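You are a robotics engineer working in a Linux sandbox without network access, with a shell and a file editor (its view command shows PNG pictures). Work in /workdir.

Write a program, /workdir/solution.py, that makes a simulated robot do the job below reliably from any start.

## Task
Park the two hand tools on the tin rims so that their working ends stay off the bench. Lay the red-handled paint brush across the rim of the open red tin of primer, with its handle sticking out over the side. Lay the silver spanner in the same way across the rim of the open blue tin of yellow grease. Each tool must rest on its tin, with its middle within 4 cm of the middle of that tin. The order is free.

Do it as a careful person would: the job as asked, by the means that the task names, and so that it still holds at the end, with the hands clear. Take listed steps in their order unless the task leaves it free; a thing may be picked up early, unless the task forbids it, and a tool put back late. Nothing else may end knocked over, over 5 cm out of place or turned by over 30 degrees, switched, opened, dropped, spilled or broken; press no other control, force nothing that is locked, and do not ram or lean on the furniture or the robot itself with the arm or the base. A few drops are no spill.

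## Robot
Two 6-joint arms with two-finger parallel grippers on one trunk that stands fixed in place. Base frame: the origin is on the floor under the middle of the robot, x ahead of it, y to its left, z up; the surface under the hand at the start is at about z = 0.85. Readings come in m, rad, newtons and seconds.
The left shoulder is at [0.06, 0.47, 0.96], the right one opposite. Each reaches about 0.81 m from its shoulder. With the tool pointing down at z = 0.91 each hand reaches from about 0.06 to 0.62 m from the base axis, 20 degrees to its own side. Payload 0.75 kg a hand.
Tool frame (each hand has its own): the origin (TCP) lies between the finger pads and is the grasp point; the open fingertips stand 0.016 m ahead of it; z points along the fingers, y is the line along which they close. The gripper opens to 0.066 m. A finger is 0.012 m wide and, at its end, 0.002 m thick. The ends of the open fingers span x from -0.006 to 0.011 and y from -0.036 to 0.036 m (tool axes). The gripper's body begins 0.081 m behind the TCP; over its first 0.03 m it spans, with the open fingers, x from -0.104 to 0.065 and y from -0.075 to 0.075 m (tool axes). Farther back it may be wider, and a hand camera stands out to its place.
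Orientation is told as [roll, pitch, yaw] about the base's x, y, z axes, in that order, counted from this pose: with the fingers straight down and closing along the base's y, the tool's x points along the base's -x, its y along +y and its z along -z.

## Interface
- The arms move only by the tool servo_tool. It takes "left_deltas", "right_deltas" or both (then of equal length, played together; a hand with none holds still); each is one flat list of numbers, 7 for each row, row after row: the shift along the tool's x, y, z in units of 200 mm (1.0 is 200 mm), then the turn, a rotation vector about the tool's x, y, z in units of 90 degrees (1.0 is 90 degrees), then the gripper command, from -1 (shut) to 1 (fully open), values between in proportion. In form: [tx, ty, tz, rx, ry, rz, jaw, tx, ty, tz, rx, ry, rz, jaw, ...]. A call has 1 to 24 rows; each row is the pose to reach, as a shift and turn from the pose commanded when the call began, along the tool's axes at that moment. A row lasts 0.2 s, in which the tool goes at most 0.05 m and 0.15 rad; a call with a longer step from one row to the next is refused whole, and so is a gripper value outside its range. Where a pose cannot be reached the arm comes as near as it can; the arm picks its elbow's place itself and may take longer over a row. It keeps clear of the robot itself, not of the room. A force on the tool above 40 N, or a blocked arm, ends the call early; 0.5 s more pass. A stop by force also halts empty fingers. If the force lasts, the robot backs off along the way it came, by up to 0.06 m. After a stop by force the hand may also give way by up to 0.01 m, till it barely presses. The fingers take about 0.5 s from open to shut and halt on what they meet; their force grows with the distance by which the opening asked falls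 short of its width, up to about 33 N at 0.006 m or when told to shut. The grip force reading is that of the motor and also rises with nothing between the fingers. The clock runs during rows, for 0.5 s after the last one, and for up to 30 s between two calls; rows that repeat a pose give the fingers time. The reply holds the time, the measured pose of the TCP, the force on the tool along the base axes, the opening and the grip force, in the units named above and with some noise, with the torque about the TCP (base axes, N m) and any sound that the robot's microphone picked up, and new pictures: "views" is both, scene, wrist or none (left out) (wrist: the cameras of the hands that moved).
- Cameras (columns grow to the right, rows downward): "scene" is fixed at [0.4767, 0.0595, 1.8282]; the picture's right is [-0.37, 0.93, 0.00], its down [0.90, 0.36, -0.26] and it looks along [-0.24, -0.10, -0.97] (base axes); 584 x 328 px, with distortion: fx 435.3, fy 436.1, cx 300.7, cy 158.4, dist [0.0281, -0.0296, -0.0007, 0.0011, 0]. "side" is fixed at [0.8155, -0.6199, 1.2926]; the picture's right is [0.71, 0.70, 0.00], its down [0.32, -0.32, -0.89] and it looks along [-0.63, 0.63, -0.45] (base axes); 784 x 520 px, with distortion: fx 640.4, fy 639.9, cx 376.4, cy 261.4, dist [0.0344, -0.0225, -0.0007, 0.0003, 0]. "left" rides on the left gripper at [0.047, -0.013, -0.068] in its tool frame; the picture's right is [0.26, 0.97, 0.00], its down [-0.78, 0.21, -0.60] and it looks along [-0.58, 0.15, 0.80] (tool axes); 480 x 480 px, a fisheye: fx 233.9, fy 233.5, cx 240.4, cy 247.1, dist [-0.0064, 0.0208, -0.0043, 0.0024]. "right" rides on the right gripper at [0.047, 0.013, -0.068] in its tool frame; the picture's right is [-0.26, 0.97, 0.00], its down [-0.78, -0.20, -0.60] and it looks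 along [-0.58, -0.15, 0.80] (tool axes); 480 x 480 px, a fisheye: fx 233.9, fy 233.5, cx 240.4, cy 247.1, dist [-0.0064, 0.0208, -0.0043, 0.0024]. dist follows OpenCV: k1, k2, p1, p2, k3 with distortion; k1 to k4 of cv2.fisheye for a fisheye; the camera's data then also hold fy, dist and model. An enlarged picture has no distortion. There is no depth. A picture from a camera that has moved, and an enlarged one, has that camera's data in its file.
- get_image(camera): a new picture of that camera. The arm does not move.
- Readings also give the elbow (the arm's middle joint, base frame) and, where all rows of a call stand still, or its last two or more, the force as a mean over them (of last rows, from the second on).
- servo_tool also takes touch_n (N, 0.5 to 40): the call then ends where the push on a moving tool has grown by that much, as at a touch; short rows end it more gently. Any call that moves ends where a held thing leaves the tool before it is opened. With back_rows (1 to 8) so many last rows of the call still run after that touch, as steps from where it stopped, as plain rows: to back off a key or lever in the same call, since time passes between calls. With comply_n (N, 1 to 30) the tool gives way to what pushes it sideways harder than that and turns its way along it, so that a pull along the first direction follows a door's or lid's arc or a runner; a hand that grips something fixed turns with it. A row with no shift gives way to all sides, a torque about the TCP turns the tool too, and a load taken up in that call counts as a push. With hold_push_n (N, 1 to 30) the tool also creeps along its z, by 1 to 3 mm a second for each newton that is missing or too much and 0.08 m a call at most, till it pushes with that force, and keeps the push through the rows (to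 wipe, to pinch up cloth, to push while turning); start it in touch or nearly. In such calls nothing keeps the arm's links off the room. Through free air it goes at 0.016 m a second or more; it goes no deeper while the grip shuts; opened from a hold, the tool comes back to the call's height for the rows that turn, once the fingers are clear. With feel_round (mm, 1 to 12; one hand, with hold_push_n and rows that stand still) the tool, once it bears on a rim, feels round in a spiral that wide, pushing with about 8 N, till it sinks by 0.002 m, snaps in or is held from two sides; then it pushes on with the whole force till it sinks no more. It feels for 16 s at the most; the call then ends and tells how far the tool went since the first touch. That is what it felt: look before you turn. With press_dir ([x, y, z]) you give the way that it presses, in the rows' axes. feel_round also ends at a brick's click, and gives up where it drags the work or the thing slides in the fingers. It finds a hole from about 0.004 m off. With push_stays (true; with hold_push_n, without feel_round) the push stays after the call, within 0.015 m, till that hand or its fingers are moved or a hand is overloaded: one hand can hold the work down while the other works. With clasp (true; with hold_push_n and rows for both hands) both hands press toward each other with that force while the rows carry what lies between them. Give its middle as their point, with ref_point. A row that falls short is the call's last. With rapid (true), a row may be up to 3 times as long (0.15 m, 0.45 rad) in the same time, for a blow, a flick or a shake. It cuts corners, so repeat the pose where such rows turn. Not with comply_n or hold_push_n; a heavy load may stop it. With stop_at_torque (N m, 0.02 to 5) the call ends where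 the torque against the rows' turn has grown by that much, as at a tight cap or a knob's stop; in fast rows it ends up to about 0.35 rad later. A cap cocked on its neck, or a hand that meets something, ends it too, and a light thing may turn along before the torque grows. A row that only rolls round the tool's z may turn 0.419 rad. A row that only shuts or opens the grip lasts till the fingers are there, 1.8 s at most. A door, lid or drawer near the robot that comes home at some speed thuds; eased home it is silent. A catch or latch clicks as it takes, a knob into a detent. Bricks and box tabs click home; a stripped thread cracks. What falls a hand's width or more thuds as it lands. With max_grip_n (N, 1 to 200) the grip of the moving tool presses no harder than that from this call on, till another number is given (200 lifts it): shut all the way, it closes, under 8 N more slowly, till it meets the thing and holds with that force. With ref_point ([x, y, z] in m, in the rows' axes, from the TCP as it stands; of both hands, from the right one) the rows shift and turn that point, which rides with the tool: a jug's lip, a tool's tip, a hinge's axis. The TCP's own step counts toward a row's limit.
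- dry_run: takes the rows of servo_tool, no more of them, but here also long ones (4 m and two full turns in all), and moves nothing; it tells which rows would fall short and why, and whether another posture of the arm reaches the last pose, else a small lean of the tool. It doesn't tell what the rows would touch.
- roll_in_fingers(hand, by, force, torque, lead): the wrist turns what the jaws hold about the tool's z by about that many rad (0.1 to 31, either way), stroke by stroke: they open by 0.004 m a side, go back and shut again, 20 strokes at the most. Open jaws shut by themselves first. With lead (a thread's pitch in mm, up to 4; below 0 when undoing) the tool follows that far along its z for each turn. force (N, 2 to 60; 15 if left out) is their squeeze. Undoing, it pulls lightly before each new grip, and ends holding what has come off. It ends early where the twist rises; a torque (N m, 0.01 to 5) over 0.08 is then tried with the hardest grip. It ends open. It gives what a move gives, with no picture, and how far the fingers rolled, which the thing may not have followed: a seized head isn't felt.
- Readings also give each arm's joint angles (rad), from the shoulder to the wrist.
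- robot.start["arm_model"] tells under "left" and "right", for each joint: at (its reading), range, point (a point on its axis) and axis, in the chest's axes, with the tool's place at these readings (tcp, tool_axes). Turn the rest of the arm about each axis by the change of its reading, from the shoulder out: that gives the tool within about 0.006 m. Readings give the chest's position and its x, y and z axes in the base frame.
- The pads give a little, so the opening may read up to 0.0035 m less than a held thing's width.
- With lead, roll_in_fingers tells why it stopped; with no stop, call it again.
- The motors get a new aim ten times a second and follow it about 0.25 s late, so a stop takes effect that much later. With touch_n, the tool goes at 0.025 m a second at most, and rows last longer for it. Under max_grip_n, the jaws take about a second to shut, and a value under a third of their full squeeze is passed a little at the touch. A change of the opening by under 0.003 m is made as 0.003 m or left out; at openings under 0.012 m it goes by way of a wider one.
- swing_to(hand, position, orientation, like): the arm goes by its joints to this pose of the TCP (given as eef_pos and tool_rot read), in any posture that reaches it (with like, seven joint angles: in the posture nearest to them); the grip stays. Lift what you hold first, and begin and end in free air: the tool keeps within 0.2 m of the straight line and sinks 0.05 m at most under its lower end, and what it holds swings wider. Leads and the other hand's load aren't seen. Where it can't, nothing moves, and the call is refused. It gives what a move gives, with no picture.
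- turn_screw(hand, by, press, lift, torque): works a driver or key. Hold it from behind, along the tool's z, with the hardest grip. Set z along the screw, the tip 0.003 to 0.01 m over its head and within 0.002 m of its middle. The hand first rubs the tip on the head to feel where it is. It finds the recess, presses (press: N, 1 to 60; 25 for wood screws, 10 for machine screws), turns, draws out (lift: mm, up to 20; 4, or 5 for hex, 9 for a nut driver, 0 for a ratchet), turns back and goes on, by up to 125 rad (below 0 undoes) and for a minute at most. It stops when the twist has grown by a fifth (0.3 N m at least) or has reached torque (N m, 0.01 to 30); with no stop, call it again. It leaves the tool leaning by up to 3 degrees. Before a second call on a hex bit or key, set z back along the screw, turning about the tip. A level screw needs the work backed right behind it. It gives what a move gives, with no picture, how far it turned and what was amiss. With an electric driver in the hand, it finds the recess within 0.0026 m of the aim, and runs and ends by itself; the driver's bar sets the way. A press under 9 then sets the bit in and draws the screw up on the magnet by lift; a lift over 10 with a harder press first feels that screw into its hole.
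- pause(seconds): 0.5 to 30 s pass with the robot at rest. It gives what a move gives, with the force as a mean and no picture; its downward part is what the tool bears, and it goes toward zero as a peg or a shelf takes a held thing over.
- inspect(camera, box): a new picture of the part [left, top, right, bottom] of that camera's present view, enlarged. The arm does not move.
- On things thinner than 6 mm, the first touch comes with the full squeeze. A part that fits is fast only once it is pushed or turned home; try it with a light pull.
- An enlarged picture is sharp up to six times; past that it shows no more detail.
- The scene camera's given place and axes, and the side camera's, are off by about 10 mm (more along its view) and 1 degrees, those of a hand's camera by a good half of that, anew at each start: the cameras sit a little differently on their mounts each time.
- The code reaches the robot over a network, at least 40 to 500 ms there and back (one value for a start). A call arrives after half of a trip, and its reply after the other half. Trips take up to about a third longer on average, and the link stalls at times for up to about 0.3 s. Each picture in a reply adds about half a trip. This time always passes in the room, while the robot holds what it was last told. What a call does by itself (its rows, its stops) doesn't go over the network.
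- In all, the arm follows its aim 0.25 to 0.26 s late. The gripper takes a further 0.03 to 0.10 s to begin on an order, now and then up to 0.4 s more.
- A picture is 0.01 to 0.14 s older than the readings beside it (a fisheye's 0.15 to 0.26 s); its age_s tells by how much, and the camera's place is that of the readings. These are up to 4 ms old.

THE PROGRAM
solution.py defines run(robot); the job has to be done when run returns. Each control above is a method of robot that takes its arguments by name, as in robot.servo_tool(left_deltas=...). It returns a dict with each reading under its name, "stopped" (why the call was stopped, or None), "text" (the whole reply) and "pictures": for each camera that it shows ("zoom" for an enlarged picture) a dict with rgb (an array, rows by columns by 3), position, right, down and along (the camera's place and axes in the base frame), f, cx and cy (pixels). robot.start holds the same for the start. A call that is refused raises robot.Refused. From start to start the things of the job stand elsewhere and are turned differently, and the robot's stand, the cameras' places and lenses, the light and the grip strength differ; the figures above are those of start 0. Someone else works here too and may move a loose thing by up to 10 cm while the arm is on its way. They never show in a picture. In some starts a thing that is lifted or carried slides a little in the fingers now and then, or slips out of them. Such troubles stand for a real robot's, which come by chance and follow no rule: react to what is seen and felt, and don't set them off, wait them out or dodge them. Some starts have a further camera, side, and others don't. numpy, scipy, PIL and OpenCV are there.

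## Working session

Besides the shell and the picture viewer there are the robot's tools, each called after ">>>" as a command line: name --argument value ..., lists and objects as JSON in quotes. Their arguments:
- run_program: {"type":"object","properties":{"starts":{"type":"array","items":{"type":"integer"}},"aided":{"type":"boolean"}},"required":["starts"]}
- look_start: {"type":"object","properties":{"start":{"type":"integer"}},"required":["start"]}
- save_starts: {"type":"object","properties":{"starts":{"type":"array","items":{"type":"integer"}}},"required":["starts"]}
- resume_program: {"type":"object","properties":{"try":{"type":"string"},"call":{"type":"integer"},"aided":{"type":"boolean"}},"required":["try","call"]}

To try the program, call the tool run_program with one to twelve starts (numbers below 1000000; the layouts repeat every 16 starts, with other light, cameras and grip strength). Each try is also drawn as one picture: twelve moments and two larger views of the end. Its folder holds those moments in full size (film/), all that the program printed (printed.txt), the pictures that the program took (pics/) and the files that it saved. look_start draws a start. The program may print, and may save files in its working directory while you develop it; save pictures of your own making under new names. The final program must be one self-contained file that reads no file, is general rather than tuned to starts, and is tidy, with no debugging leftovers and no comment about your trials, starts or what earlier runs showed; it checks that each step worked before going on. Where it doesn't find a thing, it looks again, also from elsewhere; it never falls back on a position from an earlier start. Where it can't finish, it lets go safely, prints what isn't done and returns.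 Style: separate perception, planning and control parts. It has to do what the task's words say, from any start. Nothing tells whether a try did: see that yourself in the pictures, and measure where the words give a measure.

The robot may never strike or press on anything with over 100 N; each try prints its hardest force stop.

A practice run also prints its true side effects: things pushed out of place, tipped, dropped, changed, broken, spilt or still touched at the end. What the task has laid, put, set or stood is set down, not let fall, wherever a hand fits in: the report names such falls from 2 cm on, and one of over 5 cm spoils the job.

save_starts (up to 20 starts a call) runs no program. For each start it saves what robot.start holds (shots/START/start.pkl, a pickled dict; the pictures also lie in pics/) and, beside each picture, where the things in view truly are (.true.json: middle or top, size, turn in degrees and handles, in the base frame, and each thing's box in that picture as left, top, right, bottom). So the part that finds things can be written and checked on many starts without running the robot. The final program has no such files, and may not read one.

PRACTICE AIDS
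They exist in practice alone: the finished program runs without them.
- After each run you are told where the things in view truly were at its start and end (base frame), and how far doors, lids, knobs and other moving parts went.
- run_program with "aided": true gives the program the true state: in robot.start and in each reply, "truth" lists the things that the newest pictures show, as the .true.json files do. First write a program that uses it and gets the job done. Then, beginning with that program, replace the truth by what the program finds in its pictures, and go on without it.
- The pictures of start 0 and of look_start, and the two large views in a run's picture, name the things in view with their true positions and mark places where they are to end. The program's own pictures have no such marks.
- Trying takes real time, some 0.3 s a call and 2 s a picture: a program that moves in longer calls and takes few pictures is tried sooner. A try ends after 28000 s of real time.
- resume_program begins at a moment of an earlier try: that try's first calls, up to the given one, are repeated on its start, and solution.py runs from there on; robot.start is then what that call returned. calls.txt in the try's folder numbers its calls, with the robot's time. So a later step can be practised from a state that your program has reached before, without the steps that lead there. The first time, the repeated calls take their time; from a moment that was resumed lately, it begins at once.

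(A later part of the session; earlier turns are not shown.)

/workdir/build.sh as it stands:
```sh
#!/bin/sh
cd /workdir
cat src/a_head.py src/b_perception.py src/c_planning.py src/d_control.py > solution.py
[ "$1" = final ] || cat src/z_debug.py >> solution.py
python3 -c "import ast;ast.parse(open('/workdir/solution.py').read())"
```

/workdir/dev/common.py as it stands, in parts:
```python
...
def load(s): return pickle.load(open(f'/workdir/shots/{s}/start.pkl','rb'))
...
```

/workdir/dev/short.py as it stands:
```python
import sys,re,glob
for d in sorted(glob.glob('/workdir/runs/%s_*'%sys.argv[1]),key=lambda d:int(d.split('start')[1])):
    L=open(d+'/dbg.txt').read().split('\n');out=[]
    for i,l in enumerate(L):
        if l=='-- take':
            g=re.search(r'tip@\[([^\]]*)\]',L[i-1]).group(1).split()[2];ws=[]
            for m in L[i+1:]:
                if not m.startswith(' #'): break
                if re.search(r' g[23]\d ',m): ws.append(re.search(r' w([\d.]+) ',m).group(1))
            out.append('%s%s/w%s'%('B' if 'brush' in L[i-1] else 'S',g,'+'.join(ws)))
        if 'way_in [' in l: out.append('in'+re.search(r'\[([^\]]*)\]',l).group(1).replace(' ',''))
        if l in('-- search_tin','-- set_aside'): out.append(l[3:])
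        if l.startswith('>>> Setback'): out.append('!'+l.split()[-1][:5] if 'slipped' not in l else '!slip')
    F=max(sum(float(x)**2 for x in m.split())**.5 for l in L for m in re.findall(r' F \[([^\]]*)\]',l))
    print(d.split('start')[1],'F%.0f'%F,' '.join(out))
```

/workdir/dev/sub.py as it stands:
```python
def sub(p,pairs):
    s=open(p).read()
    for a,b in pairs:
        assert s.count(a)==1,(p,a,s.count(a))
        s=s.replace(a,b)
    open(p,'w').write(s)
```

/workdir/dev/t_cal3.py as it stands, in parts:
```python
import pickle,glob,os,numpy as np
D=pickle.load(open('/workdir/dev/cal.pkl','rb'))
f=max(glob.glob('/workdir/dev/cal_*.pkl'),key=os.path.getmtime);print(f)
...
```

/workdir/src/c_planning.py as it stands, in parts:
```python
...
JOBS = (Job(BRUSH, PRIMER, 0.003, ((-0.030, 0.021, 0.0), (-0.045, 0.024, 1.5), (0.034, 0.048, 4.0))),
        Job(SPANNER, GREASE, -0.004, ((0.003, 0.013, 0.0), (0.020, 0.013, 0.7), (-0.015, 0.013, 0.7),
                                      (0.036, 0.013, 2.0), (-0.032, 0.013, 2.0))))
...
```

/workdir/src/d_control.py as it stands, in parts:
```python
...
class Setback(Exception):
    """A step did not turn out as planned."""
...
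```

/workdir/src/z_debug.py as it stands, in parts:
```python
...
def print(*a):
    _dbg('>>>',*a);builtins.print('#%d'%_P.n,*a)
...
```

View /workdir/runs/020_start400/film.png

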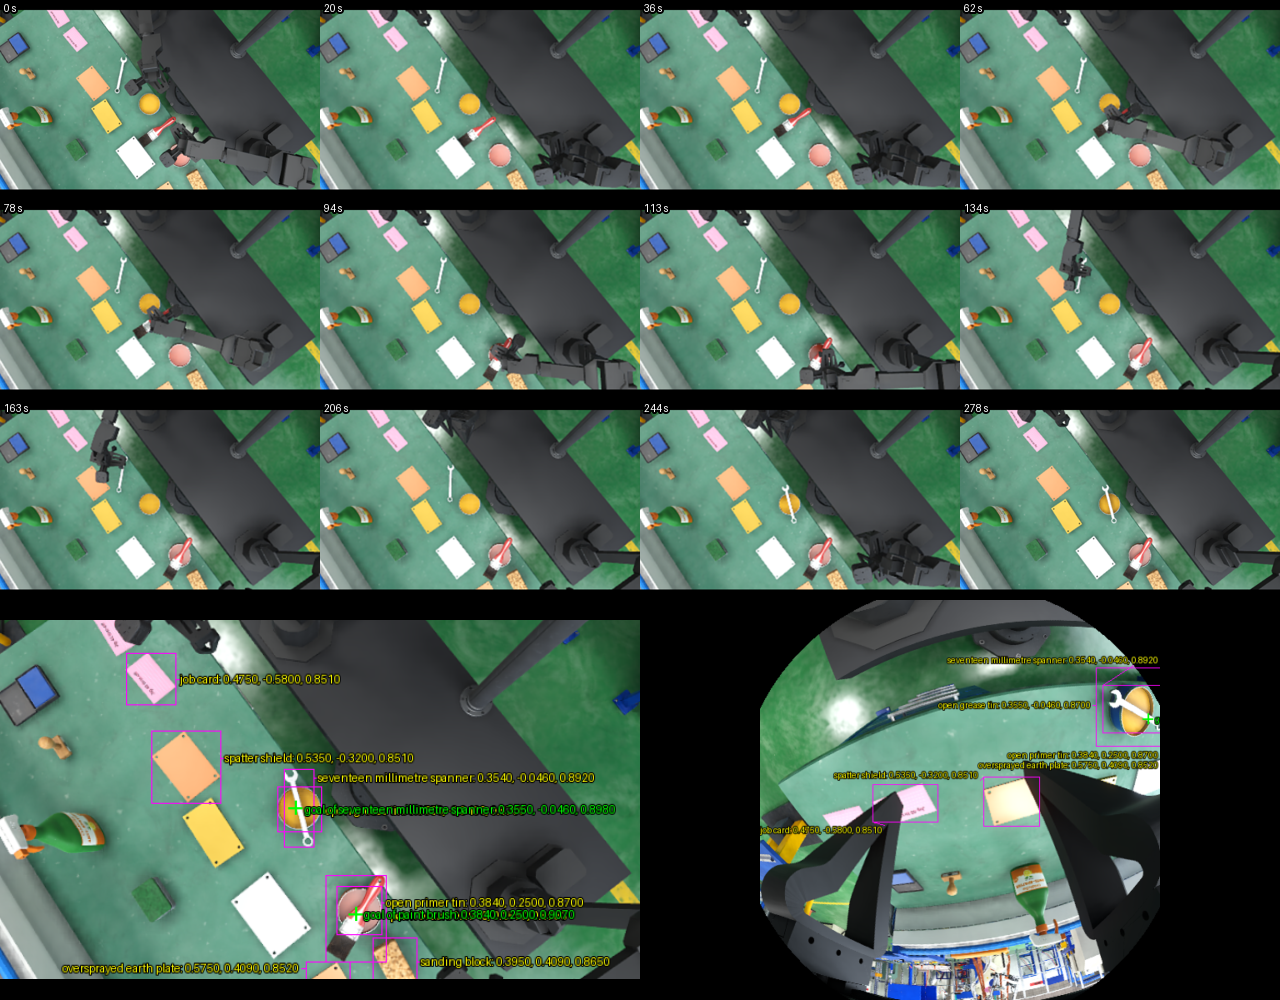

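```bash
cd /workdir && cat > dev/t_h.py <<'E'
import re,glob,numpy as np
H={'B':[],'S':[]}
for d in sorted(glob.glob('/workdir/runs/01[4-9]_*')+glob.glob('/workdir/runs/02*')):
    try: L=open(d+'/dbg.txt').read().split('\n')
    except: continue
    for i,l in enumerate(L):
        if l=='-- lower_onto_tin':
            g=lambda s:re.search(r' p \[([^\]]*)\]',s)
            a,b=g(L[i-2]),g(L[i-1])
            if a and b and 'tin' in L[i-2]:
                k='B' if 'brush' in L[i-1] else 'S'
                H[k].append(int(b.group(1).split()[2])-int(a.group(1).split()[2])-(8.5 if k=='B' else 4))
for k in H: print(k,np.sort(H[k]))
E
python3 dev/t_h.py
```

```text
B [19.5 22.5 22.5 24.5 24.5 24.5 24.5 24.5 24.5 25.5 25.5 26.5 26.5 26.5
 26.5 27.5 27.5 27.5 27.5 27.5 27.5 28.5 28.5 28.5 28.5 29.5 29.5 29.5
 29.5 30.5 30.5 31.5 31.5 31.5 32.5 33.5 36.5]
S [28 29 30 30 30 30 31 31 31 31 32 32 32 32 32 33 33 33 33 34 34 34 34 34
 34 35 35 35 35 36 36 36 37 37 38 38 39 39 41]
```

```bash
cd /workdir && cat scen.sh src/z_scen.py
```

```text
#!/bin/sh
cd /workdir; ./build.sh; echo "SCEN=$1" >> solution.py; cat src/z_scen.py >> solution.py

# ---- dev scenarios
_run1=_run
def _misplace(w,job,along,across):
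    arm,grasp,_=w.line_up(job);w.reach_down(arm,job,grasp);w.take(arm,job,grasp)
    heading=w.bring_over_tin(arm);load=arm.load
    tin=w.scene[job.tin];R=tin.R@turn('z',heading-tin.heading)
    goal=Pose(tin.p+R@np.array([along,across,job.tool.rest_z]),R)
    arm.steer(goal.shifted(.025*UP)@load.in_hand.inverse());arm.steer(goal.shifted(.012*UP)@load.in_hand.inverse())
    arm.feel_down(.02);w.release(arm)
def _run(robot):
    w=Worker(robot)
    if SCEN[0]=='place':
        w.survey()
        for job,(a,c) in zip(JOBS,SCEN[1:]):
            for _ in range(4):
                try: _misplace(w,job,a,c);break
                except Setback as e: print('prelude',e);w.recover();w.survey()
        w.scene={};print('PRELUDE DONE')
    if SCEN[0]=='relay':
        w.reaches['right'].full-=SCEN[1]
    if SCEN[0]=='tin':
        take=w.take;offs=dict(zip(JOBS,SCEN[1:]))
        def take2(arm,job,grasp):
            take(arm,job,grasp)
            if job in offs:
                o=np.array([*offs.pop(job),0.]);w.scene[job.tin]=w.scene[job.tin].shifted(o);print('FAKED TIN',o)
        w.take=take2
    done={}
    for job in JOBS*2: done[job]=w.see_to(job)
    w.withdraw();print(list(done.values()))
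```

```bash
cd /workdir && ./scen.sh "('relay',0.075)" && tail -3 solution.py
```

```text
    done={}
    for job in JOBS*2: done[job]=w.see_to(job)
    w.withdraw();print(list(done.values()))
```

>>> run_program --starts '[337,332,17]' --aided true

```text
start 337: the program ran to its end; ended at 194 s after 146 calls; force stops 0; side effects: none; picture: runs/021_start337/film.png
truly, at the start (base frame, m): paint brush middle [0.353, 0.24, 0.858], turned 0.0 degrees; open primer tin middle [0.306, 0.358, 0.87], turned 120.0 degrees; seventeen millimetre spanner middle [0.342, -0.121, 0.854], turned 176.0 degrees; open grease tin middle [0.387, 0.041, 0.87], turned 26.0 degrees; bare stop plate middle [0.525, 0.28, 0.854], turned -88.0 degrees; bronze slide plate middle [0.525, 0.02, 0.854], turned -92.0 degrees; sanding block middle [0.345, 0.56, 0.865], turned -98.0 degrees; oversprayed earth plate middle [0.525, 0.56, 0.852], turned -94.0 degrees; spatter shield middle [0.485, -0.27, 0.851], turned -87.0 degrees
truly, at the end (base frame, m): paint brush middle [0.317, 0.36, 0.898], turned 6.0 degrees; open primer tin middle [0.306, 0.358, 0.87], turned 120.0 degrees; seventeen millimetre spanner middle [0.387, 0.044, 0.892], turned -127.0 degrees; open grease tin middle [0.387, 0.041, 0.87], turned 26.0 degrees; sanding block middle [0.345, 0.56, 0.865], turned -98.0 degrees; job card middle [0.425, -0.53, 0.851], turned -86.0 degrees; spatter shield middle [0.485, -0.27, 0.851], turned -87.0 degrees; oversprayed earth plate middle [0.525, 0.56, 0.852], turned -94.0 degrees; bare stop plate middle [0.525, 0.28, 0.854], turned -88.0 degrees; wire brush middle [0.345, 0.77, 0.87], turned -86.0 degrees; job card middle [0.425, -0.7, 0.851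], turned -93.0 degrees
#73 Setback: the spanner slipped out of the fingers.
#146 [True, True]

start 332: the program ran to its end; ended at 314 s after 191 calls; force stops 0; side effects: none; picture: runs/021_start332/film.png
truly, at the start (base frame, m): paint brush middle [0.272, 0.078, 0.858], turned 91.0 degrees; open primer tin middle [0.322, 0.266, 0.87], turned -81.0 degrees; seventeen millimetre spanner middle [0.281, -0.213, 0.854], turned -89.0 degrees; open grease tin middle [0.392, -0.068, 0.87], turned 14.0 degrees; bare stop plate middle [0.525, 0.123, 0.854], turned -88.0 degrees; sanding block middle [0.345, 0.403, 0.865], turned -98.0 degrees; oversprayed earth plate middle [0.525, 0.403, 0.852], turned -94.0 degrees; bronze slide plate middle [0.525, -0.137, 0.854], turned -92.0 degrees; spatter shield middle [0.485, -0.32, 0.851], turned -87.0 degrees
truly, at the end (base frame, m): paint brush middle [0.319, 0.273, 0.898], turned 110.0 degrees; open primer tin middle [0.322, 0.266, 0.87], turned -81.0 degrees; seventeen millimetre spanner middle [0.392, -0.068, 0.892], turned -121.0 degrees; open grease tin middle [0.392, -0.068, 0.87], turned 14.0 degrees; sanding block middle [0.345, 0.403, 0.865], turned -98.0 degrees; job card middle [0.425, -0.58, 0.851], turned -86.0 degrees; spatter shield middle [0.485, -0.32, 0.851], turned -87.0 degrees; oversprayed earth plate middle [0.525, 0.403, 0.852], turned -94.0 degrees; wire brush middle [0.345, 0.72, 0.87], turned -86.0 degrees; rusty foot plate middle [0.525, 0.663, 0.854], turned -87.0 degrees; job card middle [0.425, -0.75, 0.851], turned -93.0 degrees; bronze slide plate middle [0.525, -0.137, 0.854], turned -92.0 degrees
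truly, parts that move: screws drawer slides from 0 (shut) to 464 (open) mm: 0 at the start, 0 to 0 on the way, 0 at the end
#12 Setback: the paint brush has moved.
#94 Setback: the spanner slipped out of the fingers.
#124 Setback: the spanner slipped out of the fingers.
#191 [True, True]

start 17: the program ran to its end; ended at 175 s after 112 calls; force stops 0; side effects: none; picture: runs/021_start17/film.png
truly, at the start (base frame, m): paint brush middle [0.353, 0.24, 0.858], turned 0.0 degrees; open primer tin middle [0.306, 0.358, 0.87], turned 120.0 degrees; seventeen millimetre spanner middle [0.342, -0.121, 0.854], turned 176.0 degrees; open grease tin middle [0.387, 0.041, 0.87], turned 26.0 degrees; bronze slide plate middle [0.525, 0.02, 0.854], turned -92.0 degrees; spatter shield middle [0.485, -0.27, 0.851], turned -87.0 degrees; bare stop plate middle [0.525, 0.28, 0.854], turned -88.0 degrees; sanding block middle [0.345, 0.56, 0.865], turned -98.0 degrees; oversprayed earth plate middle [0.525, 0.56, 0.852], turned -94.0 degrees; grease pad middle [0.74, -0.03, 0.866]
truly, at the end (base frame, m): paint brush middle [0.316, 0.361, 0.898], turned 7.0 degrees; open primer tin middle [0.306, 0.358, 0.87], turned 120.0 degrees; seventeen millimetre spanner middle [0.385, 0.041, 0.892], turned -128.0 degrees; open grease tin middle [0.387, 0.041, 0.87], turned 26.0 degrees; sanding block middle [0.345, 0.56, 0.865], turned -98.0 degrees; job card middle [0.425, -0.53, 0.851], turned -86.0 degrees; spatter shield middle [0.485, -0.27, 0.851], turned -87.0 degrees; oversprayed earth plate middle [0.525, 0.56, 0.852], turned -94.0 degrees; bare stop plate middle [0.525, 0.28, 0.854], turned -88.0 degrees; wire brush middle [0.345, 0.77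, 0.87], turned -86.0 degrees; job card middle [0.425, -0.7, 0.851], turned -93.0 degrees
#112 [True, True]
```

```bash
cd /workdir && python3 dev/short.py 021; python3 - <<'E'
import sys; sys.path.insert(0,'/workdir/dev')
from sub import sub
sub('/workdir/src/z_scen.py',[("    done={}\n","""    if SCEN[0]=='aside':
        lower=w.lower_onto_tin;todo=set(JOBS)
        def lower2(arm,heading):
            if arm.load.job in todo:
                todo.remove(arm.load.job);raise Setback('FAKED')
            return lower(arm,heading)
        w.lower_onto_tin=lower2
    done={}
""")])
E
./scen.sh "('aside',)"
```

```text
17 F30 B1.8/w22.0 S3.4/w13.3
332 F25 !moved B1.1/w23.0 S2.9/w13.4 in20.0.0. !slip S2.1/w13.4 in40.0.0. !slip S3./w13.4
337 F30 B1.7/w22.1 S3.6/w13.2 !slip S3.7/w13.2
```

>>> run_program --starts '[332,337,5,10,14,7]' --aided true

```text
start 332: the program ran to its end; ended at 505 s after 313 calls; force stops 0; side effects: none; picture: runs/022_start332/film.png
truly, at the start (base frame, m): paint brush middle [0.272, 0.078, 0.858], turned 91.0 degrees; open primer tin middle [0.322, 0.266, 0.87], turned -81.0 degrees; seventeen millimetre spanner middle [0.281, -0.213, 0.854], turned -89.0 degrees; open grease tin middle [0.392, -0.068, 0.87], turned 14.0 degrees; bare stop plate middle [0.525, 0.123, 0.854], turned -88.0 degrees; sanding block middle [0.345, 0.403, 0.865], turned -98.0 degrees; oversprayed earth plate middle [0.525, 0.403, 0.852], turned -94.0 degrees; bronze slide plate middle [0.525, -0.137, 0.854], turned -92.0 degrees; spatter shield middle [0.485, -0.32, 0.851], turned -87.0 degrees
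truly, at the end (base frame, m): paint brush middle [0.329, 0.271, 0.898], turned 41.0 degrees; open primer tin middle [0.322, 0.266, 0.87], turned -81.0 degrees; seventeen millimetre spanner middle [0.389, -0.068, 0.892], turned -32.0 degrees; open grease tin middle [0.392, -0.068, 0.87], turned 14.0 degrees; sanding block middle [0.345, 0.403, 0.865], turned -98.0 degrees; job card middle [0.425, -0.58, 0.851], turned -86.0 degrees; spatter shield middle [0.485, -0.32, 0.851], turned -87.0 degrees; oversprayed earth plate middle [0.525, 0.403, 0.852], turned -94.0 degrees; wire brush middle [0.345, 0.72, 0.87], turned -86.0 degrees; rusty foot plate middle [0.525, 0.663, 0.854], turned -87.0 degrees; job card middle [0.425, -0.75, 0.851], turned -93.0 degrees; bronze slide plate middle [0.525, -0.137, 0.854], turned -92.0 degrees
truly, parts that move: screws drawer slides from 0 (shut) to 464 (open) mm: 0 at the start, 0 to 0 on the way, 0 at the end; anti-spatter spray trigger turns from 0 (shut) to 20 (open) degrees: -0 at the start, -0 to -0 on the way, -0 at the end
#12 Setback: the paint brush has moved.
#44 Setback: FAKED.
#150 Setback: the spanner slipped out of the fingers.
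#187 Setback: FAKED.
#245 Setback: the spanner slipped out of the fingers.
#313 [True, True]

start 337: the program ran to its end; ended at 295 s after 207 calls; force stops 0; side effects: none; picture: runs/022_start337/film.png
truly, at the start (base frame, m): paint brush middle [0.353, 0.24, 0.858], turned 0.0 degrees; open primer tin middle [0.306, 0.358, 0.87], turned 120.0 degrees; seventeen millimetre spanner middle [0.342, -0.121, 0.854], turned 176.0 degrees; open grease tin middle [0.387, 0.041, 0.87], turned 26.0 degrees; bare stop plate middle [0.525, 0.28, 0.854], turned -88.0 degrees; bronze slide plate middle [0.525, 0.02, 0.854], turned -92.0 degrees; sanding block middle [0.345, 0.56, 0.865], turned -98.0 degrees; oversprayed earth plate middle [0.525, 0.56, 0.852], turned -94.0 degrees; spatter shield middle [0.485, -0.27, 0.851], turned -87.0 degrees
truly, at the end (base frame, m): paint brush middle [0.317, 0.346, 0.898], turned -63.0 degrees; open primer tin middle [0.306, 0.358, 0.87], turned 120.0 degrees; seventeen millimetre spanner middle [0.389, 0.045, 0.892], turned -138.0 degrees; open grease tin middle [0.387, 0.041, 0.87], turned 26.0 degrees; sanding block middle [0.344, 0.56, 0.865], turned -99.0 degrees; job card middle [0.425, -0.53, 0.851], turned -86.0 degrees; spatter shield middle [0.485, -0.27, 0.851], turned -87.0 degrees; oversprayed earth plate middle [0.525, 0.56, 0.852], turned -94.0 degrees; bare stop plate middle [0.525, 0.28, 0.854], turned -88.0 degrees; wire brush middle [0.345, 0.77, 0.87], turned -86.0 degrees; job card middle [0.425, -0.7, 0.851], turned -93.0 degrees
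truly, parts that move: screws drawer slides from 0 (shut) to 464 (open) mm: 0 at the start, 0 to 0 on the way, 0 at the end
#29 Setback: FAKED.
#71 Setback: the paint brush slipped out of the fingers.
#108 Setback: FAKED.
#207 [True, True]

start 5: the program ran to its end; ended at 373 s after 239 calls; force stops 0; side effects: none; picture: runs/022_start5/film.png
truly, at the start (base frame, m): paint brush middle [0.353, 0.091, 0.858], turned 0.0 degrees; open primer tin middle [0.374, 0.211, 0.87], turned 157.0 degrees; seventeen millimetre spanner middle [0.336, -0.353, 0.854], turned -80.0 degrees; open grease tin middle [0.311, -0.06, 0.87], turned -66.0 degrees; spatter shield middle [0.485, -0.32, 0.851], turned -87.0 degrees; bare stop plate middle [0.525, 0.131, 0.854], turned -88.0 degrees; bronze slide plate middle [0.525, -0.129, 0.854], turned -92.0 degrees; sanding block middle [0.345, 0.411, 0.865], turned -98.0 degrees; oversprayed earth plate middle [0.525, 0.411, 0.852], turned -94.0 degrees; job card middle [0.425, -0.58, 0.851], turned -86.0 degrees; anti-spatter spray trigger middle [0.785, -0.284, 1.075], turned to -0.0 degrees (shut 0.0, open 20.0)
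truly, at the end (base frame, m): paint brush middle [0.388, 0.205, 0.898], turned -20.0 degrees; open primer tin middle [0.374, 0.211, 0.87], turned 157.0 degrees; seventeen millimetre spanner middle [0.311, -0.058, 0.892], turned 33.0 degrees; open grease tin middle [0.311, -0.06, 0.87], turned -66.0 degrees; sanding block middle [0.347, 0.433, 0.865], turned -99.0 degrees; job card middle [0.425, -0.58, 0.851], turned -86.0 degrees; spatter shield middle [0.485, -0.32, 0.851], turned -87.0 degrees; oversprayed earth plate middle [0.525, 0.411, 0.852], turned -94.0 degrees; wire brush middle [0.345, 0.72, 0.87], turned -86.0 degrees; rusty foot plate middle [0.525, 0.671, 0.854], turned -87.0 degrees; job card middle [0.425, -0.75, 0.851], turned -93.0 degrees; bare stop plate middle [0.525, 0.131, 0.854], turned -88.0 degrees
truly, parts that move: anti-spatter spray trigger turns from 0 (shut) to 20 (open) degrees: -0 at the start, -0 to -0 on the way, -0 at the end; screws drawer slides from 0 (shut) to 464 (open) mm: 0 at the start, 0 to 0 on the way, 0 at the end; bolts drawer slides from 0 (shut) to 464 (open) mm: 0 at the start, 0 to 0 on the way, 0 at the end
#28 Setback: FAKED.
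#110 Setback: the spanner has moved.
#143 Setback: FAKED.
#239 [True, True]

start 10: the program ran to its end; ended at 402 s after 298 calls; force stops 0; side effects: none; picture: runs/022_start10/film.png
truly, at the start (base frame, m): paint brush middle [0.303, 0.124, 0.858], turned 0.0 degrees; open primer tin middle [0.261, 0.267, 0.87], turned 26.0 degrees; seventeen millimetre spanner middle [0.259, -0.301, 0.854], turned 98.0 degrees; open grease tin middle [0.245, 0.018, 0.87], turned 87.0 degrees; bare stop plate middle [0.475, 0.164, 0.854], turned -88.0 degrees; bronze slide plate middle [0.475, -0.096, 0.854], turned -92.0 degrees; sanding block middle [0.295, 0.444, 0.865], turned -98.0 degrees; oversprayed earth plate middle [0.475, 0.444, 0.852], turned -94.0 degrees; spatter shield middle [0.435, -0.37, 0.851], turned -87.0 degrees; grease pad middle [0.69, -0.13, 0.866]
truly, at the end (base frame, m): paint brush middle [0.256, 0.268, 0.898], turned -40.0 degrees; open primer tin middle [0.261, 0.267, 0.87], turned 26.0 degrees; seventeen millimetre spanner middle [0.242, 0.018, 0.892], turned 81.0 degrees; open grease tin middle [0.245, 0.018, 0.87], turned 87.0 degrees; sanding block middle [0.293, 0.449, 0.865], turned -99.0 degrees; spatter shield middle [0.435, -0.37, 0.851], turned -87.0 degrees; oversprayed earth plate middle [0.475, 0.444, 0.852], turned -94.0 degrees; wire brush middle [0.295, 0.67, 0.87], turned -86.0 degrees; job card middle [0.375, -0.63, 0.851], turned -86.0 degrees; bare stop plate middle [0.475, 0.164, 0.854], turned -88.0 degrees; rusty foot plate middle [0.475, 0.704, 0.854], turned -87.0 degrees; anti-spatter spray trigger middle [0.735, -0.333, 1.075], turned to -0.0 degrees (shut 0.0, open 20.0)
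truly, parts that move: anti-spatter spray trigger turns from 0 (shut) to 20 (open) degrees: -0 at the start, -0 to -0 on the way, -0 at the end; screws drawer slides from 0 (shut) to 464 (open) mm: 0 at the start, 0 to 0 on the way, 0 at the end; bolts drawer slides from 0 (shut) to 464 (open) mm: 0 at the start, 0 to 0 on the way, 0 at the end
#29 Setback: FAKED.
#73 Setback: the paint brush slipped out of the fingers.
#158 Setback: the spanner slipped out of the fingers.
#173 Setback: the spanner has moved.
#206 Setback: FAKED.
#298 [True, True]

start 14: the program ran to its end; ended at 320 s after 233 calls; force stops 0; side effects: none; picture: runs/022_start14/film.png
truly, at the start (base frame, m): paint brush middle [0.33, 0.222, 0.858], turned -151.0 degrees; open primer tin middle [0.37, 0.366, 0.87], turned -90.0 degrees; seventeen millimetre spanner middle [0.331, -0.17, 0.854], turned -123.0 degrees; open grease tin middle [0.301, 0.067, 0.87], turned -171.0 degrees; bronze slide plate middle [0.525, -0.039, 0.854], turned -92.0 degrees; bare stop plate middle [0.525, 0.221, 0.854], turned -88.0 degrees; sanding block middle [0.345, 0.501, 0.865], turned -98.0 degrees; oversprayed earth plate middle [0.525, 0.501, 0.852], turned -94.0 degrees; spatter shield middle [0.485, -0.32, 0.851], turned -87.0 degrees; wire brush middle [0.345, 0.72, 0.87], turned -86.0 degrees; grease pad middle [0.74, -0.08, 0.866]
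truly, at the end (base frame, m): paint brush middle [0.362, 0.364, 0.898], turned -158.0 degrees; open primer tin middle [0.37, 0.366, 0.87], turned -90.0 degrees; seventeen millimetre spanner middle [0.3, 0.064, 0.892], turned -119.0 degrees; open grease tin middle [0.301, 0.067, 0.87], turned -171.0 degrees; sanding block middle [0.345, 0.501, 0.865], turned -98.0 degrees; job card middle [0.425, -0.58, 0.851], turned -86.0 degrees; spatter shield middle [0.485, -0.32, 0.851], turned -87.0 degrees; oversprayed earth plate middle [0.525, 0.501, 0.852], turned -94.0 degrees; wire brush middle [0.345, 0.72, 0.87], turned -86.0 degrees; bare stop plate middle [0.525, 0.221, 0.854], turned -88.0 degrees; job card middle [0.425, -0.75, 0.851], turned -93.0 degrees
truly, parts that move: screws drawer slides from 0 (shut) to 464 (open) mm: 0 at the start, 0 to 0 on the way, 0 at the end
#29 Setback: FAKED.
#133 Setback: FAKED.
#233 [True, True]

start 7: the program ran to its end; ended at 476 s after 364 calls; force stops 0; side effects: none; picture: runs/022_start7/film.png
truly, at the start (base frame, m): paint brush middle [0.339, 0.189, 0.858], turned 2.0 degrees; open primer tin middle [0.309, 0.302, 0.87], turned -170.0 degrees; seventeen millimetre spanner middle [0.427, -0.219, 0.854], turned 1.0 degrees; open grease tin middle [0.295, 0.051, 0.87], turned 3.0 degrees; bronze slide plate middle [0.56, -0.08, 0.854], turned -92.0 degrees; spatter shield middle [0.485, -0.32, 0.851], turned -87.0 degrees; bare stop plate middle [0.56, 0.18, 0.854], turned -88.0 degrees; sanding block middle [0.38, 0.46, 0.865], turned -98.0 degrees; grease pad middle [0.74, -0.08, 0.866]
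truly, at the end (base frame, m): paint brush middle [0.317, 0.305, 0.898], turned 7.0 degrees; open primer tin middle [0.309, 0.302, 0.87], turned -170.0 degrees; seventeen millimetre spanner middle [0.293, 0.051, 0.892], turned 48.0 degrees; open grease tin middle [0.294, 0.049, 0.87], turned 3.0 degrees; sanding block middle [0.38, 0.46, 0.865], turned -98.0 degrees; job card middle [0.425, -0.58, 0.851], turned -86.0 degrees; spatter shield middle [0.485, -0.321, 0.851], turned -87.0 degrees; wire brush middle [0.345, 0.72, 0.87], turned -86.0 degrees; oversprayed earth plate middle [0.56, 0.46, 0.852], turned -94.0 degrees; job card middle [0.425, -0.75, 0.851], turned -93.0 degrees; bare stop plate middle [0.56, 0.18, 0.854], turned -88.0 degrees
truly, parts that move: anti-spatter spray trigger turns from 0 (shut) to 20 (open) degrees: -0 at the start, -0 to -0 on the way, -0 at the end; screws drawer slides from 0 (shut) to 464 (open) mm: 0 at the start, 0 to 0 on the way, 0 at the end; bolts drawer slides from 0 (shut) to 464 (open) mm: 0 at the start, 0 to 0 on the way, 0 at the end
#25 Setback: the paint brush slipped out of the fingers.
#58 Setback: FAKED.
#111 Setback: the paint brush slipped out of the fingers.
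#193 Setback: the spanner slipped out of the fingers.
#226 Setback: the spanner slipped out of the fingers.
#260 Setback: FAKED.
#364 [True, True]
```

```bash
cd /workdir && for s in 5 10 337 7 14 332; do echo == $s; grep -n "best_spot" runs/022_start$s/dbg.txt; done; sed -n '/best_spot/,/-- survey/p' runs/022_start5/dbg.txt | head -50 | cut -c1-170; cat dev/t_spot.py; cat dev/replay.py
```

```text
== 5
64:    best_spot [350.  340.  858.5] h0 0.4s
254:    best_spot [ 350. -160.  854.] h20 0.4s
== 10
66:    best_spot [350.  340.  858.5] h-40 0.4s
373:    best_spot [350. -20. 854.] h80 0.4s
== 337
64:    best_spot [350.  460.  858.5] h-40 0.4s
207:    best_spot [350. -80. 854.] h180 0.4s
== 7
126:    best_spot [380.  140.  858.5] h0 0.4s
468:    best_spot [380. -20. 854.] h40 0.4s
== 14
64:    best_spot [350.  260.  858.5] h180 0.4s
225:    best_spot [380. -20. 854.] h-140 0.5s
== 332
101:    best_spot [380.  180.  858.5] h40 0.4s
325:    best_spot [ 350. -180.  854.] h-40 0.4s
    best_spot [350.  340.  858.5] h0 0.4s
 #29 t56 l n8 cmd [320.8 340.6 939.4] [ 1  2 -1] lag [-1.5 -1.1 -3. ] F [14 -8  0] w21.8 g23  
   030_left fol t brush: p [348 339 927] h0 sl-0.8 s0.86 v0.64 tip@[-30.1   0.1   1.1] rel-2 | true [350 335 925] y-1 t2 
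 #31 t59 l n6 cmd [322.9 341.2 895.4] [1 2 0] lag [ 0.4 -2.1  5.5] F [ 2 -1  7] w21.8 g23  
-- feel_down
 #32 t60 l n2 cmd [322.9 341.2 893.4] [1 2 0] lag [ 0.6 -2.1  5.8] F [ 2 -1  8] w21.8 g23  
 #33 t61 l n2 cmd [322.9 341.2 891.4] [1 2 0] lag [ 0.6 -1.9  6.1] F [ 2 -1  8] w21.8 g23  
 #34 t62 l n2 cmd [322.9 341.2 889.4] [1 2 0] lag [ 1.4 -2.4  6.8] F [ 0 -1  6] w21.8 g23  
 #35 t64 l n2 cmd [322.9 341.2 887.4] [1 2 0] lag [ 1.8 -2.4  6.9] F [ 2 -1  8] w21.8 g23  
 #36 t65 l n2 cmd [322.9 341.2 885.4] [1 2 0] lag [ 2.3 -2.8  7.4] F [ 1 -1  9] w21.8 g23  
 #37 t66 l n2 cmd [322.9 341.2 883.4] [1 2 0] lag [ 2.2 -2.6  7.2] F [ 2 -2  9] w21.8 g23  
 #38 t67 l n2 cmd [322.9 341.2 881.4] [1 2 0] lag [ 2.4 -2.7  7. ] F [ 3 -1 10] w21.8 g23  
 #39 t68 l n2 cmd [322.9 341.2 879.4] [1 2 0] lag [ 3.1 -3.3  7.5] F [ 3 -1 10] w21.8 g23  
 #40 t70 l n2 cmd [322.9 341.2 877.4] [1 2 0] lag [ 3.2 -3.7  8.5] F [ 3 -1 11] w21.8 g23  
 #41 t71 l n2 cmd [322.9 341.2 875.4] [1 2 0] lag [ 3.4 -3.9  9.4] F [ 4 -2 13] w21.8 g23  
 #42 t72 l n2 cmd [322.9 341.2 873.4] [1 2 0] lag [ 3.8 -4.3 10.1] F [ 2 -1 17] w21.8 g23  
 #43 t73 l n2 cmd [322.9 341.2 881. ] [1 2 0] lag [ 0.2 -2.8  2.4] F [1 0 0] w21.8 g23  
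-- release
 #44 t75 l n3 cmd [322.9 341.2 881. ] [1 2 0] lag [-1.4 -2.1  2.4] F [1 1 3] w45.9 g0  
 #45 t77 l n6 cmd [322.9 341.2 955. ] [1 2 0] lag [-2.2 -0.9 -7.7] F [  0   0 -11] w45.9 g0  
 #46 t78 l n2 cmd [322.9 341.2 965.1] [1 2 0] lag [-2.  -0.8 -8.1] F [  0   0 -10] w45.9 g0  
 #47 t80 l n3 cmd [322.9 341.2 965.1] [1 2 0] lag [-1.9 -0.8 -7.8] F [ 0  0 -1] w65.7 g0  
 #48 t81 l n3 cmd [322.9 341.2 987.7] [1 2 0] lag [-1.5 -0.8 -6.6] F [  0   0 -10] w65.7 g0  
-- survey
    best_spot [ 350. -160.  854.] h20 0.4s
 #144 t235 r n10 cmd [ 351.3 -159.3  937.8] [19  0  0] lag [ -1.1   1.6 -11.6] F [13 15  0] w13.5 g23  
   145_right fol spanner: p [ 348 -159  914] h20 sl-0.9 s0.97 v0.54 tip@[1.3 0.4 0.5] rel-0 | true [ 348 -163  913] y23 t3 
 #146 t237 r n5 cmd [ 353.4 -160.1  903. ] [19  0  0] lag [-1.1  3.3  6.9] F [2 3 6] w13.5 g23  
-- feel_down
 #147 t238 r n2 cmd [ 353.4 -160.1  901. ] [19  0  0] lag [-1.   2.7  5.5] F [1 4 5] w13.5 g23  
 #148 t239 r n2 cmd [ 353.4 -160.1  899. ] [19  0  0] lag [-0.4  2.3  4.9] F [-2 -1  3] w13.5 g23  
 #149 t240 r n2 cmd [ 353.4 -160.1  897. ] [19  0  0] lag [0.1 2.2 5.8] F [1 2 4] w13.5 g23  
 #150 t242 r n2 cmd [ 353.4 -160.1  895. ] [19  0  0] lag [0.  2.  5.3] F [2 2 4] w13.5 g23  
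 #151 t243 r n2 cmd [ 353.4 -160.1  893. ] [19  0  0] lag [0.5 2.1 4.4] F [2 3 4] w13.5 g24  
 #152 t244 r n2 cmd [ 353.4 -160.1  891. ] [19  0  0] lag [0.1 1.5 4.5] F [-1  1  4] w13.5 g22  
 #153 t245 r n2 cmd [ 353.4 -160.1  889. ] [19  0  0] lag [0.3 1.9 5.4] F [1 2 4] w13.5 g23  
 #154 t246 r n2 cmd [ 353.4 -160.1  887. ] [19  0  0] lag [0.9 2.1 5.3] F [-1  0  4] w13.5 g23  
 #155 t248 r n2 cmd [ 353.4 -160.1  885. ] [19  0  0] lag [1.2 2.5 5.5] F [3 3 4] w13.5 g23  
 #156 t249 r n2 cmd [ 353.4 -160.1  883. ] [19  0  0] lag [0.4 1.7 4.1] F [-6 -6  1] w13.5 g23  
 #157 t250 r n2 cmd [ 353.4 -160.1  881. ] [19  0  0] lag [0.1 1.4 4.8] F [-2 -2  2] w13.5 g23  
 #158 t251 r n2 cmd [ 353.4 -160.1  879. ] [19  0  0] lag [0.7 2.  5.2] F [2 1 5] w13.5 g23  
 #159 t252 r n2 cmd [ 353.4 -160.1  877. ] [19  0  0] lag [0.6 2.1 5.6] F [0 0 5] w13.5 g23  
 #160 t254 r n2 cmd [ 353.4 -160.1  875. ] [19  0  0] lag [0.4 1.9 5.1] F [3 2 5] w13.5 g23  
 #161 t255 r n2 cmd [ 353.4 -160.1  873. ] [19  0  0] lag [0.4 1.6 5.3] F [2 3 5] w13.5 g23  
 #162 t256 r n2 cmd [ 353.4 -160.1  871. ] [19  0  0] lag [0.3 2.  5.5] F [0 2 4] w13.5 g22  
 #163 t257 r n2 cmd [ 353.4 -160.1  869. ] [19  0  0] lag [0.9 2.2 5.7] F [1 2 5] w13.5 g23  
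 #164 t258 r n2 cmd [ 353.4 -160.1  867. ] [19  0  0] lag [0.7 2.  5.8] F [2 3 5] w13.5 g23  
 #165 t259 r n2 cmd [ 353.4 -160.1  865. ] [19  0  0] lag [0.5 1.8 5.4] F [2 3 5] w13.5 g23  
 #166 t260 r n2 cmd [ 353.4 -160.1  863. ] [19  0  0] lag [1.1 2.  5.8] F [0 2 6] w13.5 g23  
 #167 t262 r n2 cmd [ 353.4 -160.1  861. ] [19  0  0] lag [1.1 2.5 6.6] F [1 2 6] w13.5 g23  
import sys,time; sys.path.insert(0,'/workdir/dev')
from replay import *
run='/workdir/runs/'+sys.argv[1];calls=sys.argv[2].split(',');views={};scene={}
for tag,sh,s,v,t in fits(run):
    if str(int(tag[:3])) in calls:
        views[tag]=v
        if s and s[2]>.9: scene[sh]=Pose(s[0],s[1])
log,F=pickle.load(open(run+'/log.pkl','rb'));st=log[0][3]
reaches={s:Reach(st['arm_model'][s],np.array(st['chest position'])) for s in('left','right')}
items=[]
for job,side in ((JOBS[0],'left'),(JOBS[1],'right')):
  for flip in (0,np.pi):
    g=Grasp(side,job.holds[0][0],.02,.04,flip,0,0);tool=scene[job.tool];hand=g.hand(job.tool,tool);t0=time.time()
    sp=best_spot(job,hand.inverse()@tool,reaches[side].twist(hand),reaches[side],scene,reaches,list(views.values()),scene[job.tin].p)
    print(job.tool.name,sp.p*1000,np.degrees(sp.heading),clutter_at(sp(job.tool.points[::3]*[1,2,0]),views.values()),time.time()-t0);items.append((job.tool,sp))
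ims=[]
for tag,v in views.items():
    ims.append((tag,overlay(v,items)));ims.append((tag,np.uint8(np.nan_to_num(v.maps['clutter'],nan=.5)[...,None].repeat(3,2)*255)))
cv2.imwrite('/workdir/dev/v.png',tile(ims,4,425,425)[...,::-1])
import sys; sys.path.insert(0,'/workdir/dev')
from common import *
from mont import tile
exec(''.join(open('/workdir/src/'+f).read() for f in('a_head.py','b_perception.py','c_planning.py')))
np.set_printoptions(precision=1,suppress=True,linewidth=200)
SH={s.name:s for s in(BRUSH,SPANNER,PRIMER,GREASE)}
def fits(run,want=None):
    log,F=pickle.load(open(f'{run}/log.pkl','rb'));W={'left':.066,'right':.066};widths={}
    for n,name,kw,r in log:
        for s in W: W[s]=r.get(s+'_width',W[s])
        widths[n]=dict(W)
    files=sorted(f[:-4] for f in glob.glob(f'{run}/pics/*.png') if '/000_' not in f)
    calls=[n for n,name,kw,r in log if name=='get_image']
    assert len(files)==len(calls),(len(files),len(calls))
    fileof=dict(zip(calls,files))
    for tag,name,s,camp,hand_,t in F:
        if want is not None and tag not in want: continue
        n=int(tag[:3]);p=pic(fileof[n] if n else f'{run}/pics/{tag}')
        if hand_ is None: v=View(p)
        else:
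            H=Pose(*hand_);v=View(p,H,widths[int(tag[:3])][tag[4:]],H.R.T@(camp-p['position']))
        yield tag,SH[name],s,v,t
def overlay(v,items,k=2):
    im=cv2.resize(v.lens['rgb'],None,fx=k,fy=k,interpolation=cv2.INTER_CUBIC)
    m=cv2.resize(v.seen,None,fx=k,fy=k)==0;im[m,2]=np.minimum(im[m,2].astype(int)+50,255)
    for sh,pose in items:
        for u in v.project(pose(sh.points)):
            if abs(u).max()<5000: cv2.circle(im,tuple(np.round((u+.5)*k-.5).astype(int)),2,(0,255,255) if sh.is_round else (255,0,255),-1)
    return im
if __name__=='__main__':
    ims=[]
    for spec in sys.argv[2:]:
        run,tags=spec.split(':');run='/workdir/runs/'+run;by={}
        for tag,sh,s,v,t in fits(run):
            if str(int(tag[:3])) in tags.split(','):
                by.setdefault(tag,(v,[]))
                if s: by[tag][1].append((sh,Pose(s[0],s[1])))
        for tag,(v,items) in by.items(): ims.append((run[-7:]+' '+tag,overlay(v,items)))
    c=int(sys.argv[1]);cv2.imwrite('/workdir/dev/v.png',tile(ims,c,1700//c,1700//c)[...,::-1])
```

View /workdir/runs/022_start5/film.png

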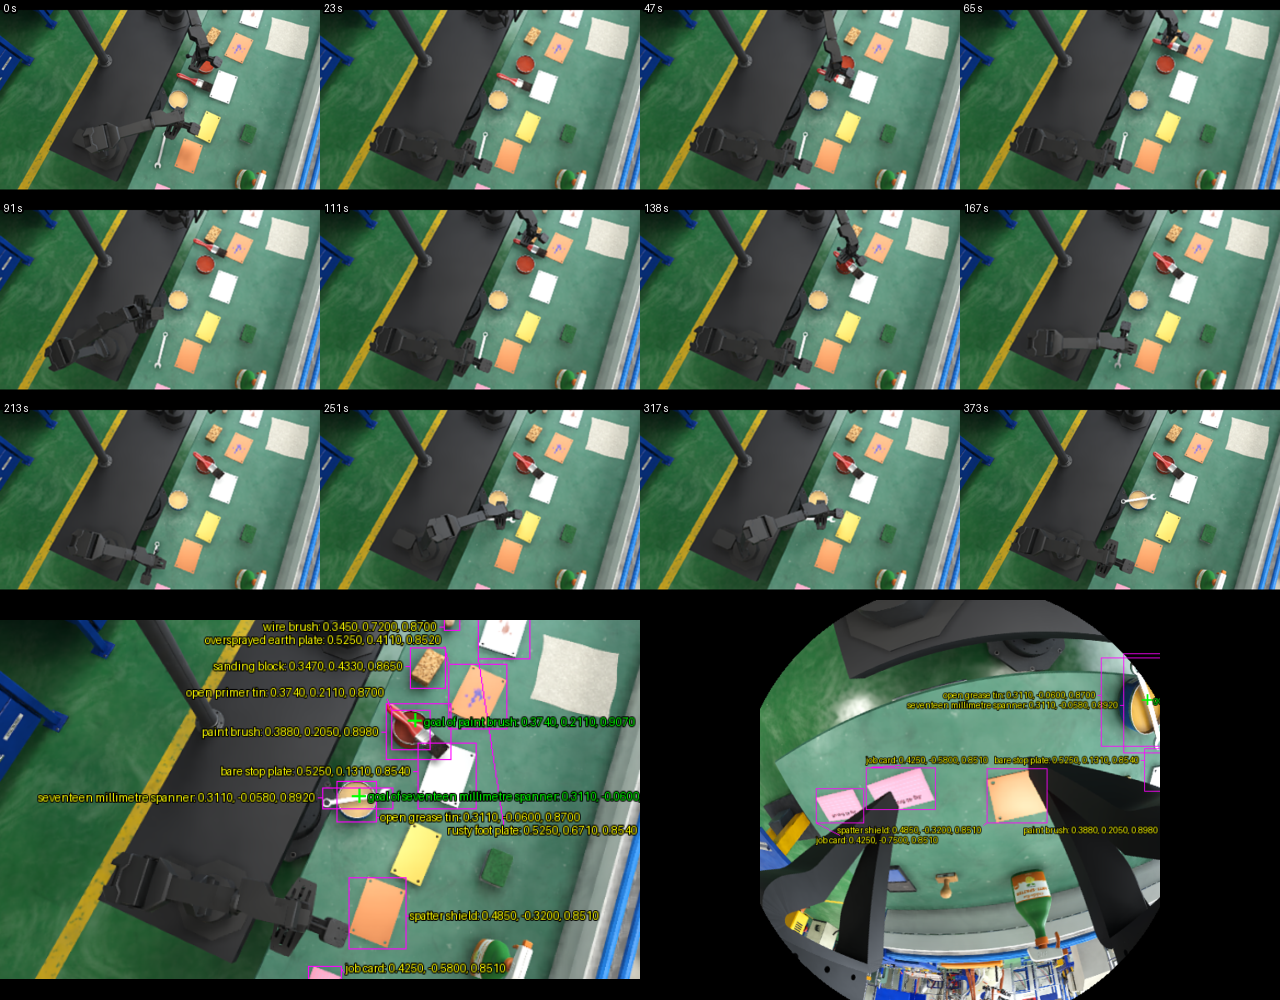

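```bash
cd /workdir && ls shots | tr '\n' ' '; python3 - <<'E'
import json,glob
for f in glob.glob('/workdir/shots/5/**/*scene*.true.json',recursive=True):
    for t in (json.load(open(f)) if isinstance(json.load(open(f)),list) else json.load(open(f)).get('things')):
        print({k:t[k] for k in t if k in('name','centre','middle','size','yaw','turn')})
E
ls shots/5 shots/5/pics
```

```text
0 1 10 11 12 13 14 15 16 17 18 19 2 3 4 5 6 7 8 9 {'name': 'paint brush', 'centre': [0.353, 0.091, 0.858], 'size': [0.22, 0.051, 0.017], 'yaw': 0.0}
{'name': 'open primer tin', 'centre': [0.374, 0.211, 0.87], 'size': [0.111, 0.111, 0.04], 'yaw': 157.0}
{'name': 'seventeen millimetre spanner', 'centre': [0.336, -0.353, 0.854], 'size': [0.202, 0.035, 0.008], 'yaw': -80.0}
{'name': 'open grease tin', 'centre': [0.311, -0.06, 0.87], 'size': [0.111, 0.111, 0.04], 'yaw': -66.0}
{'name': 'spatter shield', 'centre': [0.485, -0.32, 0.851], 'size': [0.16, 0.11, 0.003], 'yaw': -87.0}
{'name': 'bare stop plate', 'centre': [0.525, 0.131, 0.854], 'size': [0.18, 0.12, 0.008], 'yaw': -88.0}
{'name': 'bronze slide plate', 'centre': [0.525, -0.129, 0.854], 'size': [0.16, 0.09, 0.008], 'yaw': -92.0}
{'name': 'sanding block', 'centre': [0.345, 0.411, 0.865], 'size': [0.11, 0.062, 0.03], 'yaw': -98.0}
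{'name': 'oversprayed earth plate', 'centre': [0.525, 0.411, 0.852], 'size': [0.18, 0.12, 0.005], 'yaw': -94.0}
{'name': 'job card', 'centre': [0.425, -0.58, 0.851], 'size': [0.127, 0.076, 0.002], 'yaw': -86.0}
{'name': 'anti-spatter spray trigger', 'centre': [0.785, -0.284, 1.075]}
shots/5:
pics
start.pkl

shots/5/pics:
000_left.json
000_left.png
000_left.true.json
000_right.json
000_right.png
000_right.true.json
000_scene.json
000_scene.png
000_scene.true.json
000_side.json
000_side.png
000_side.true.json
```

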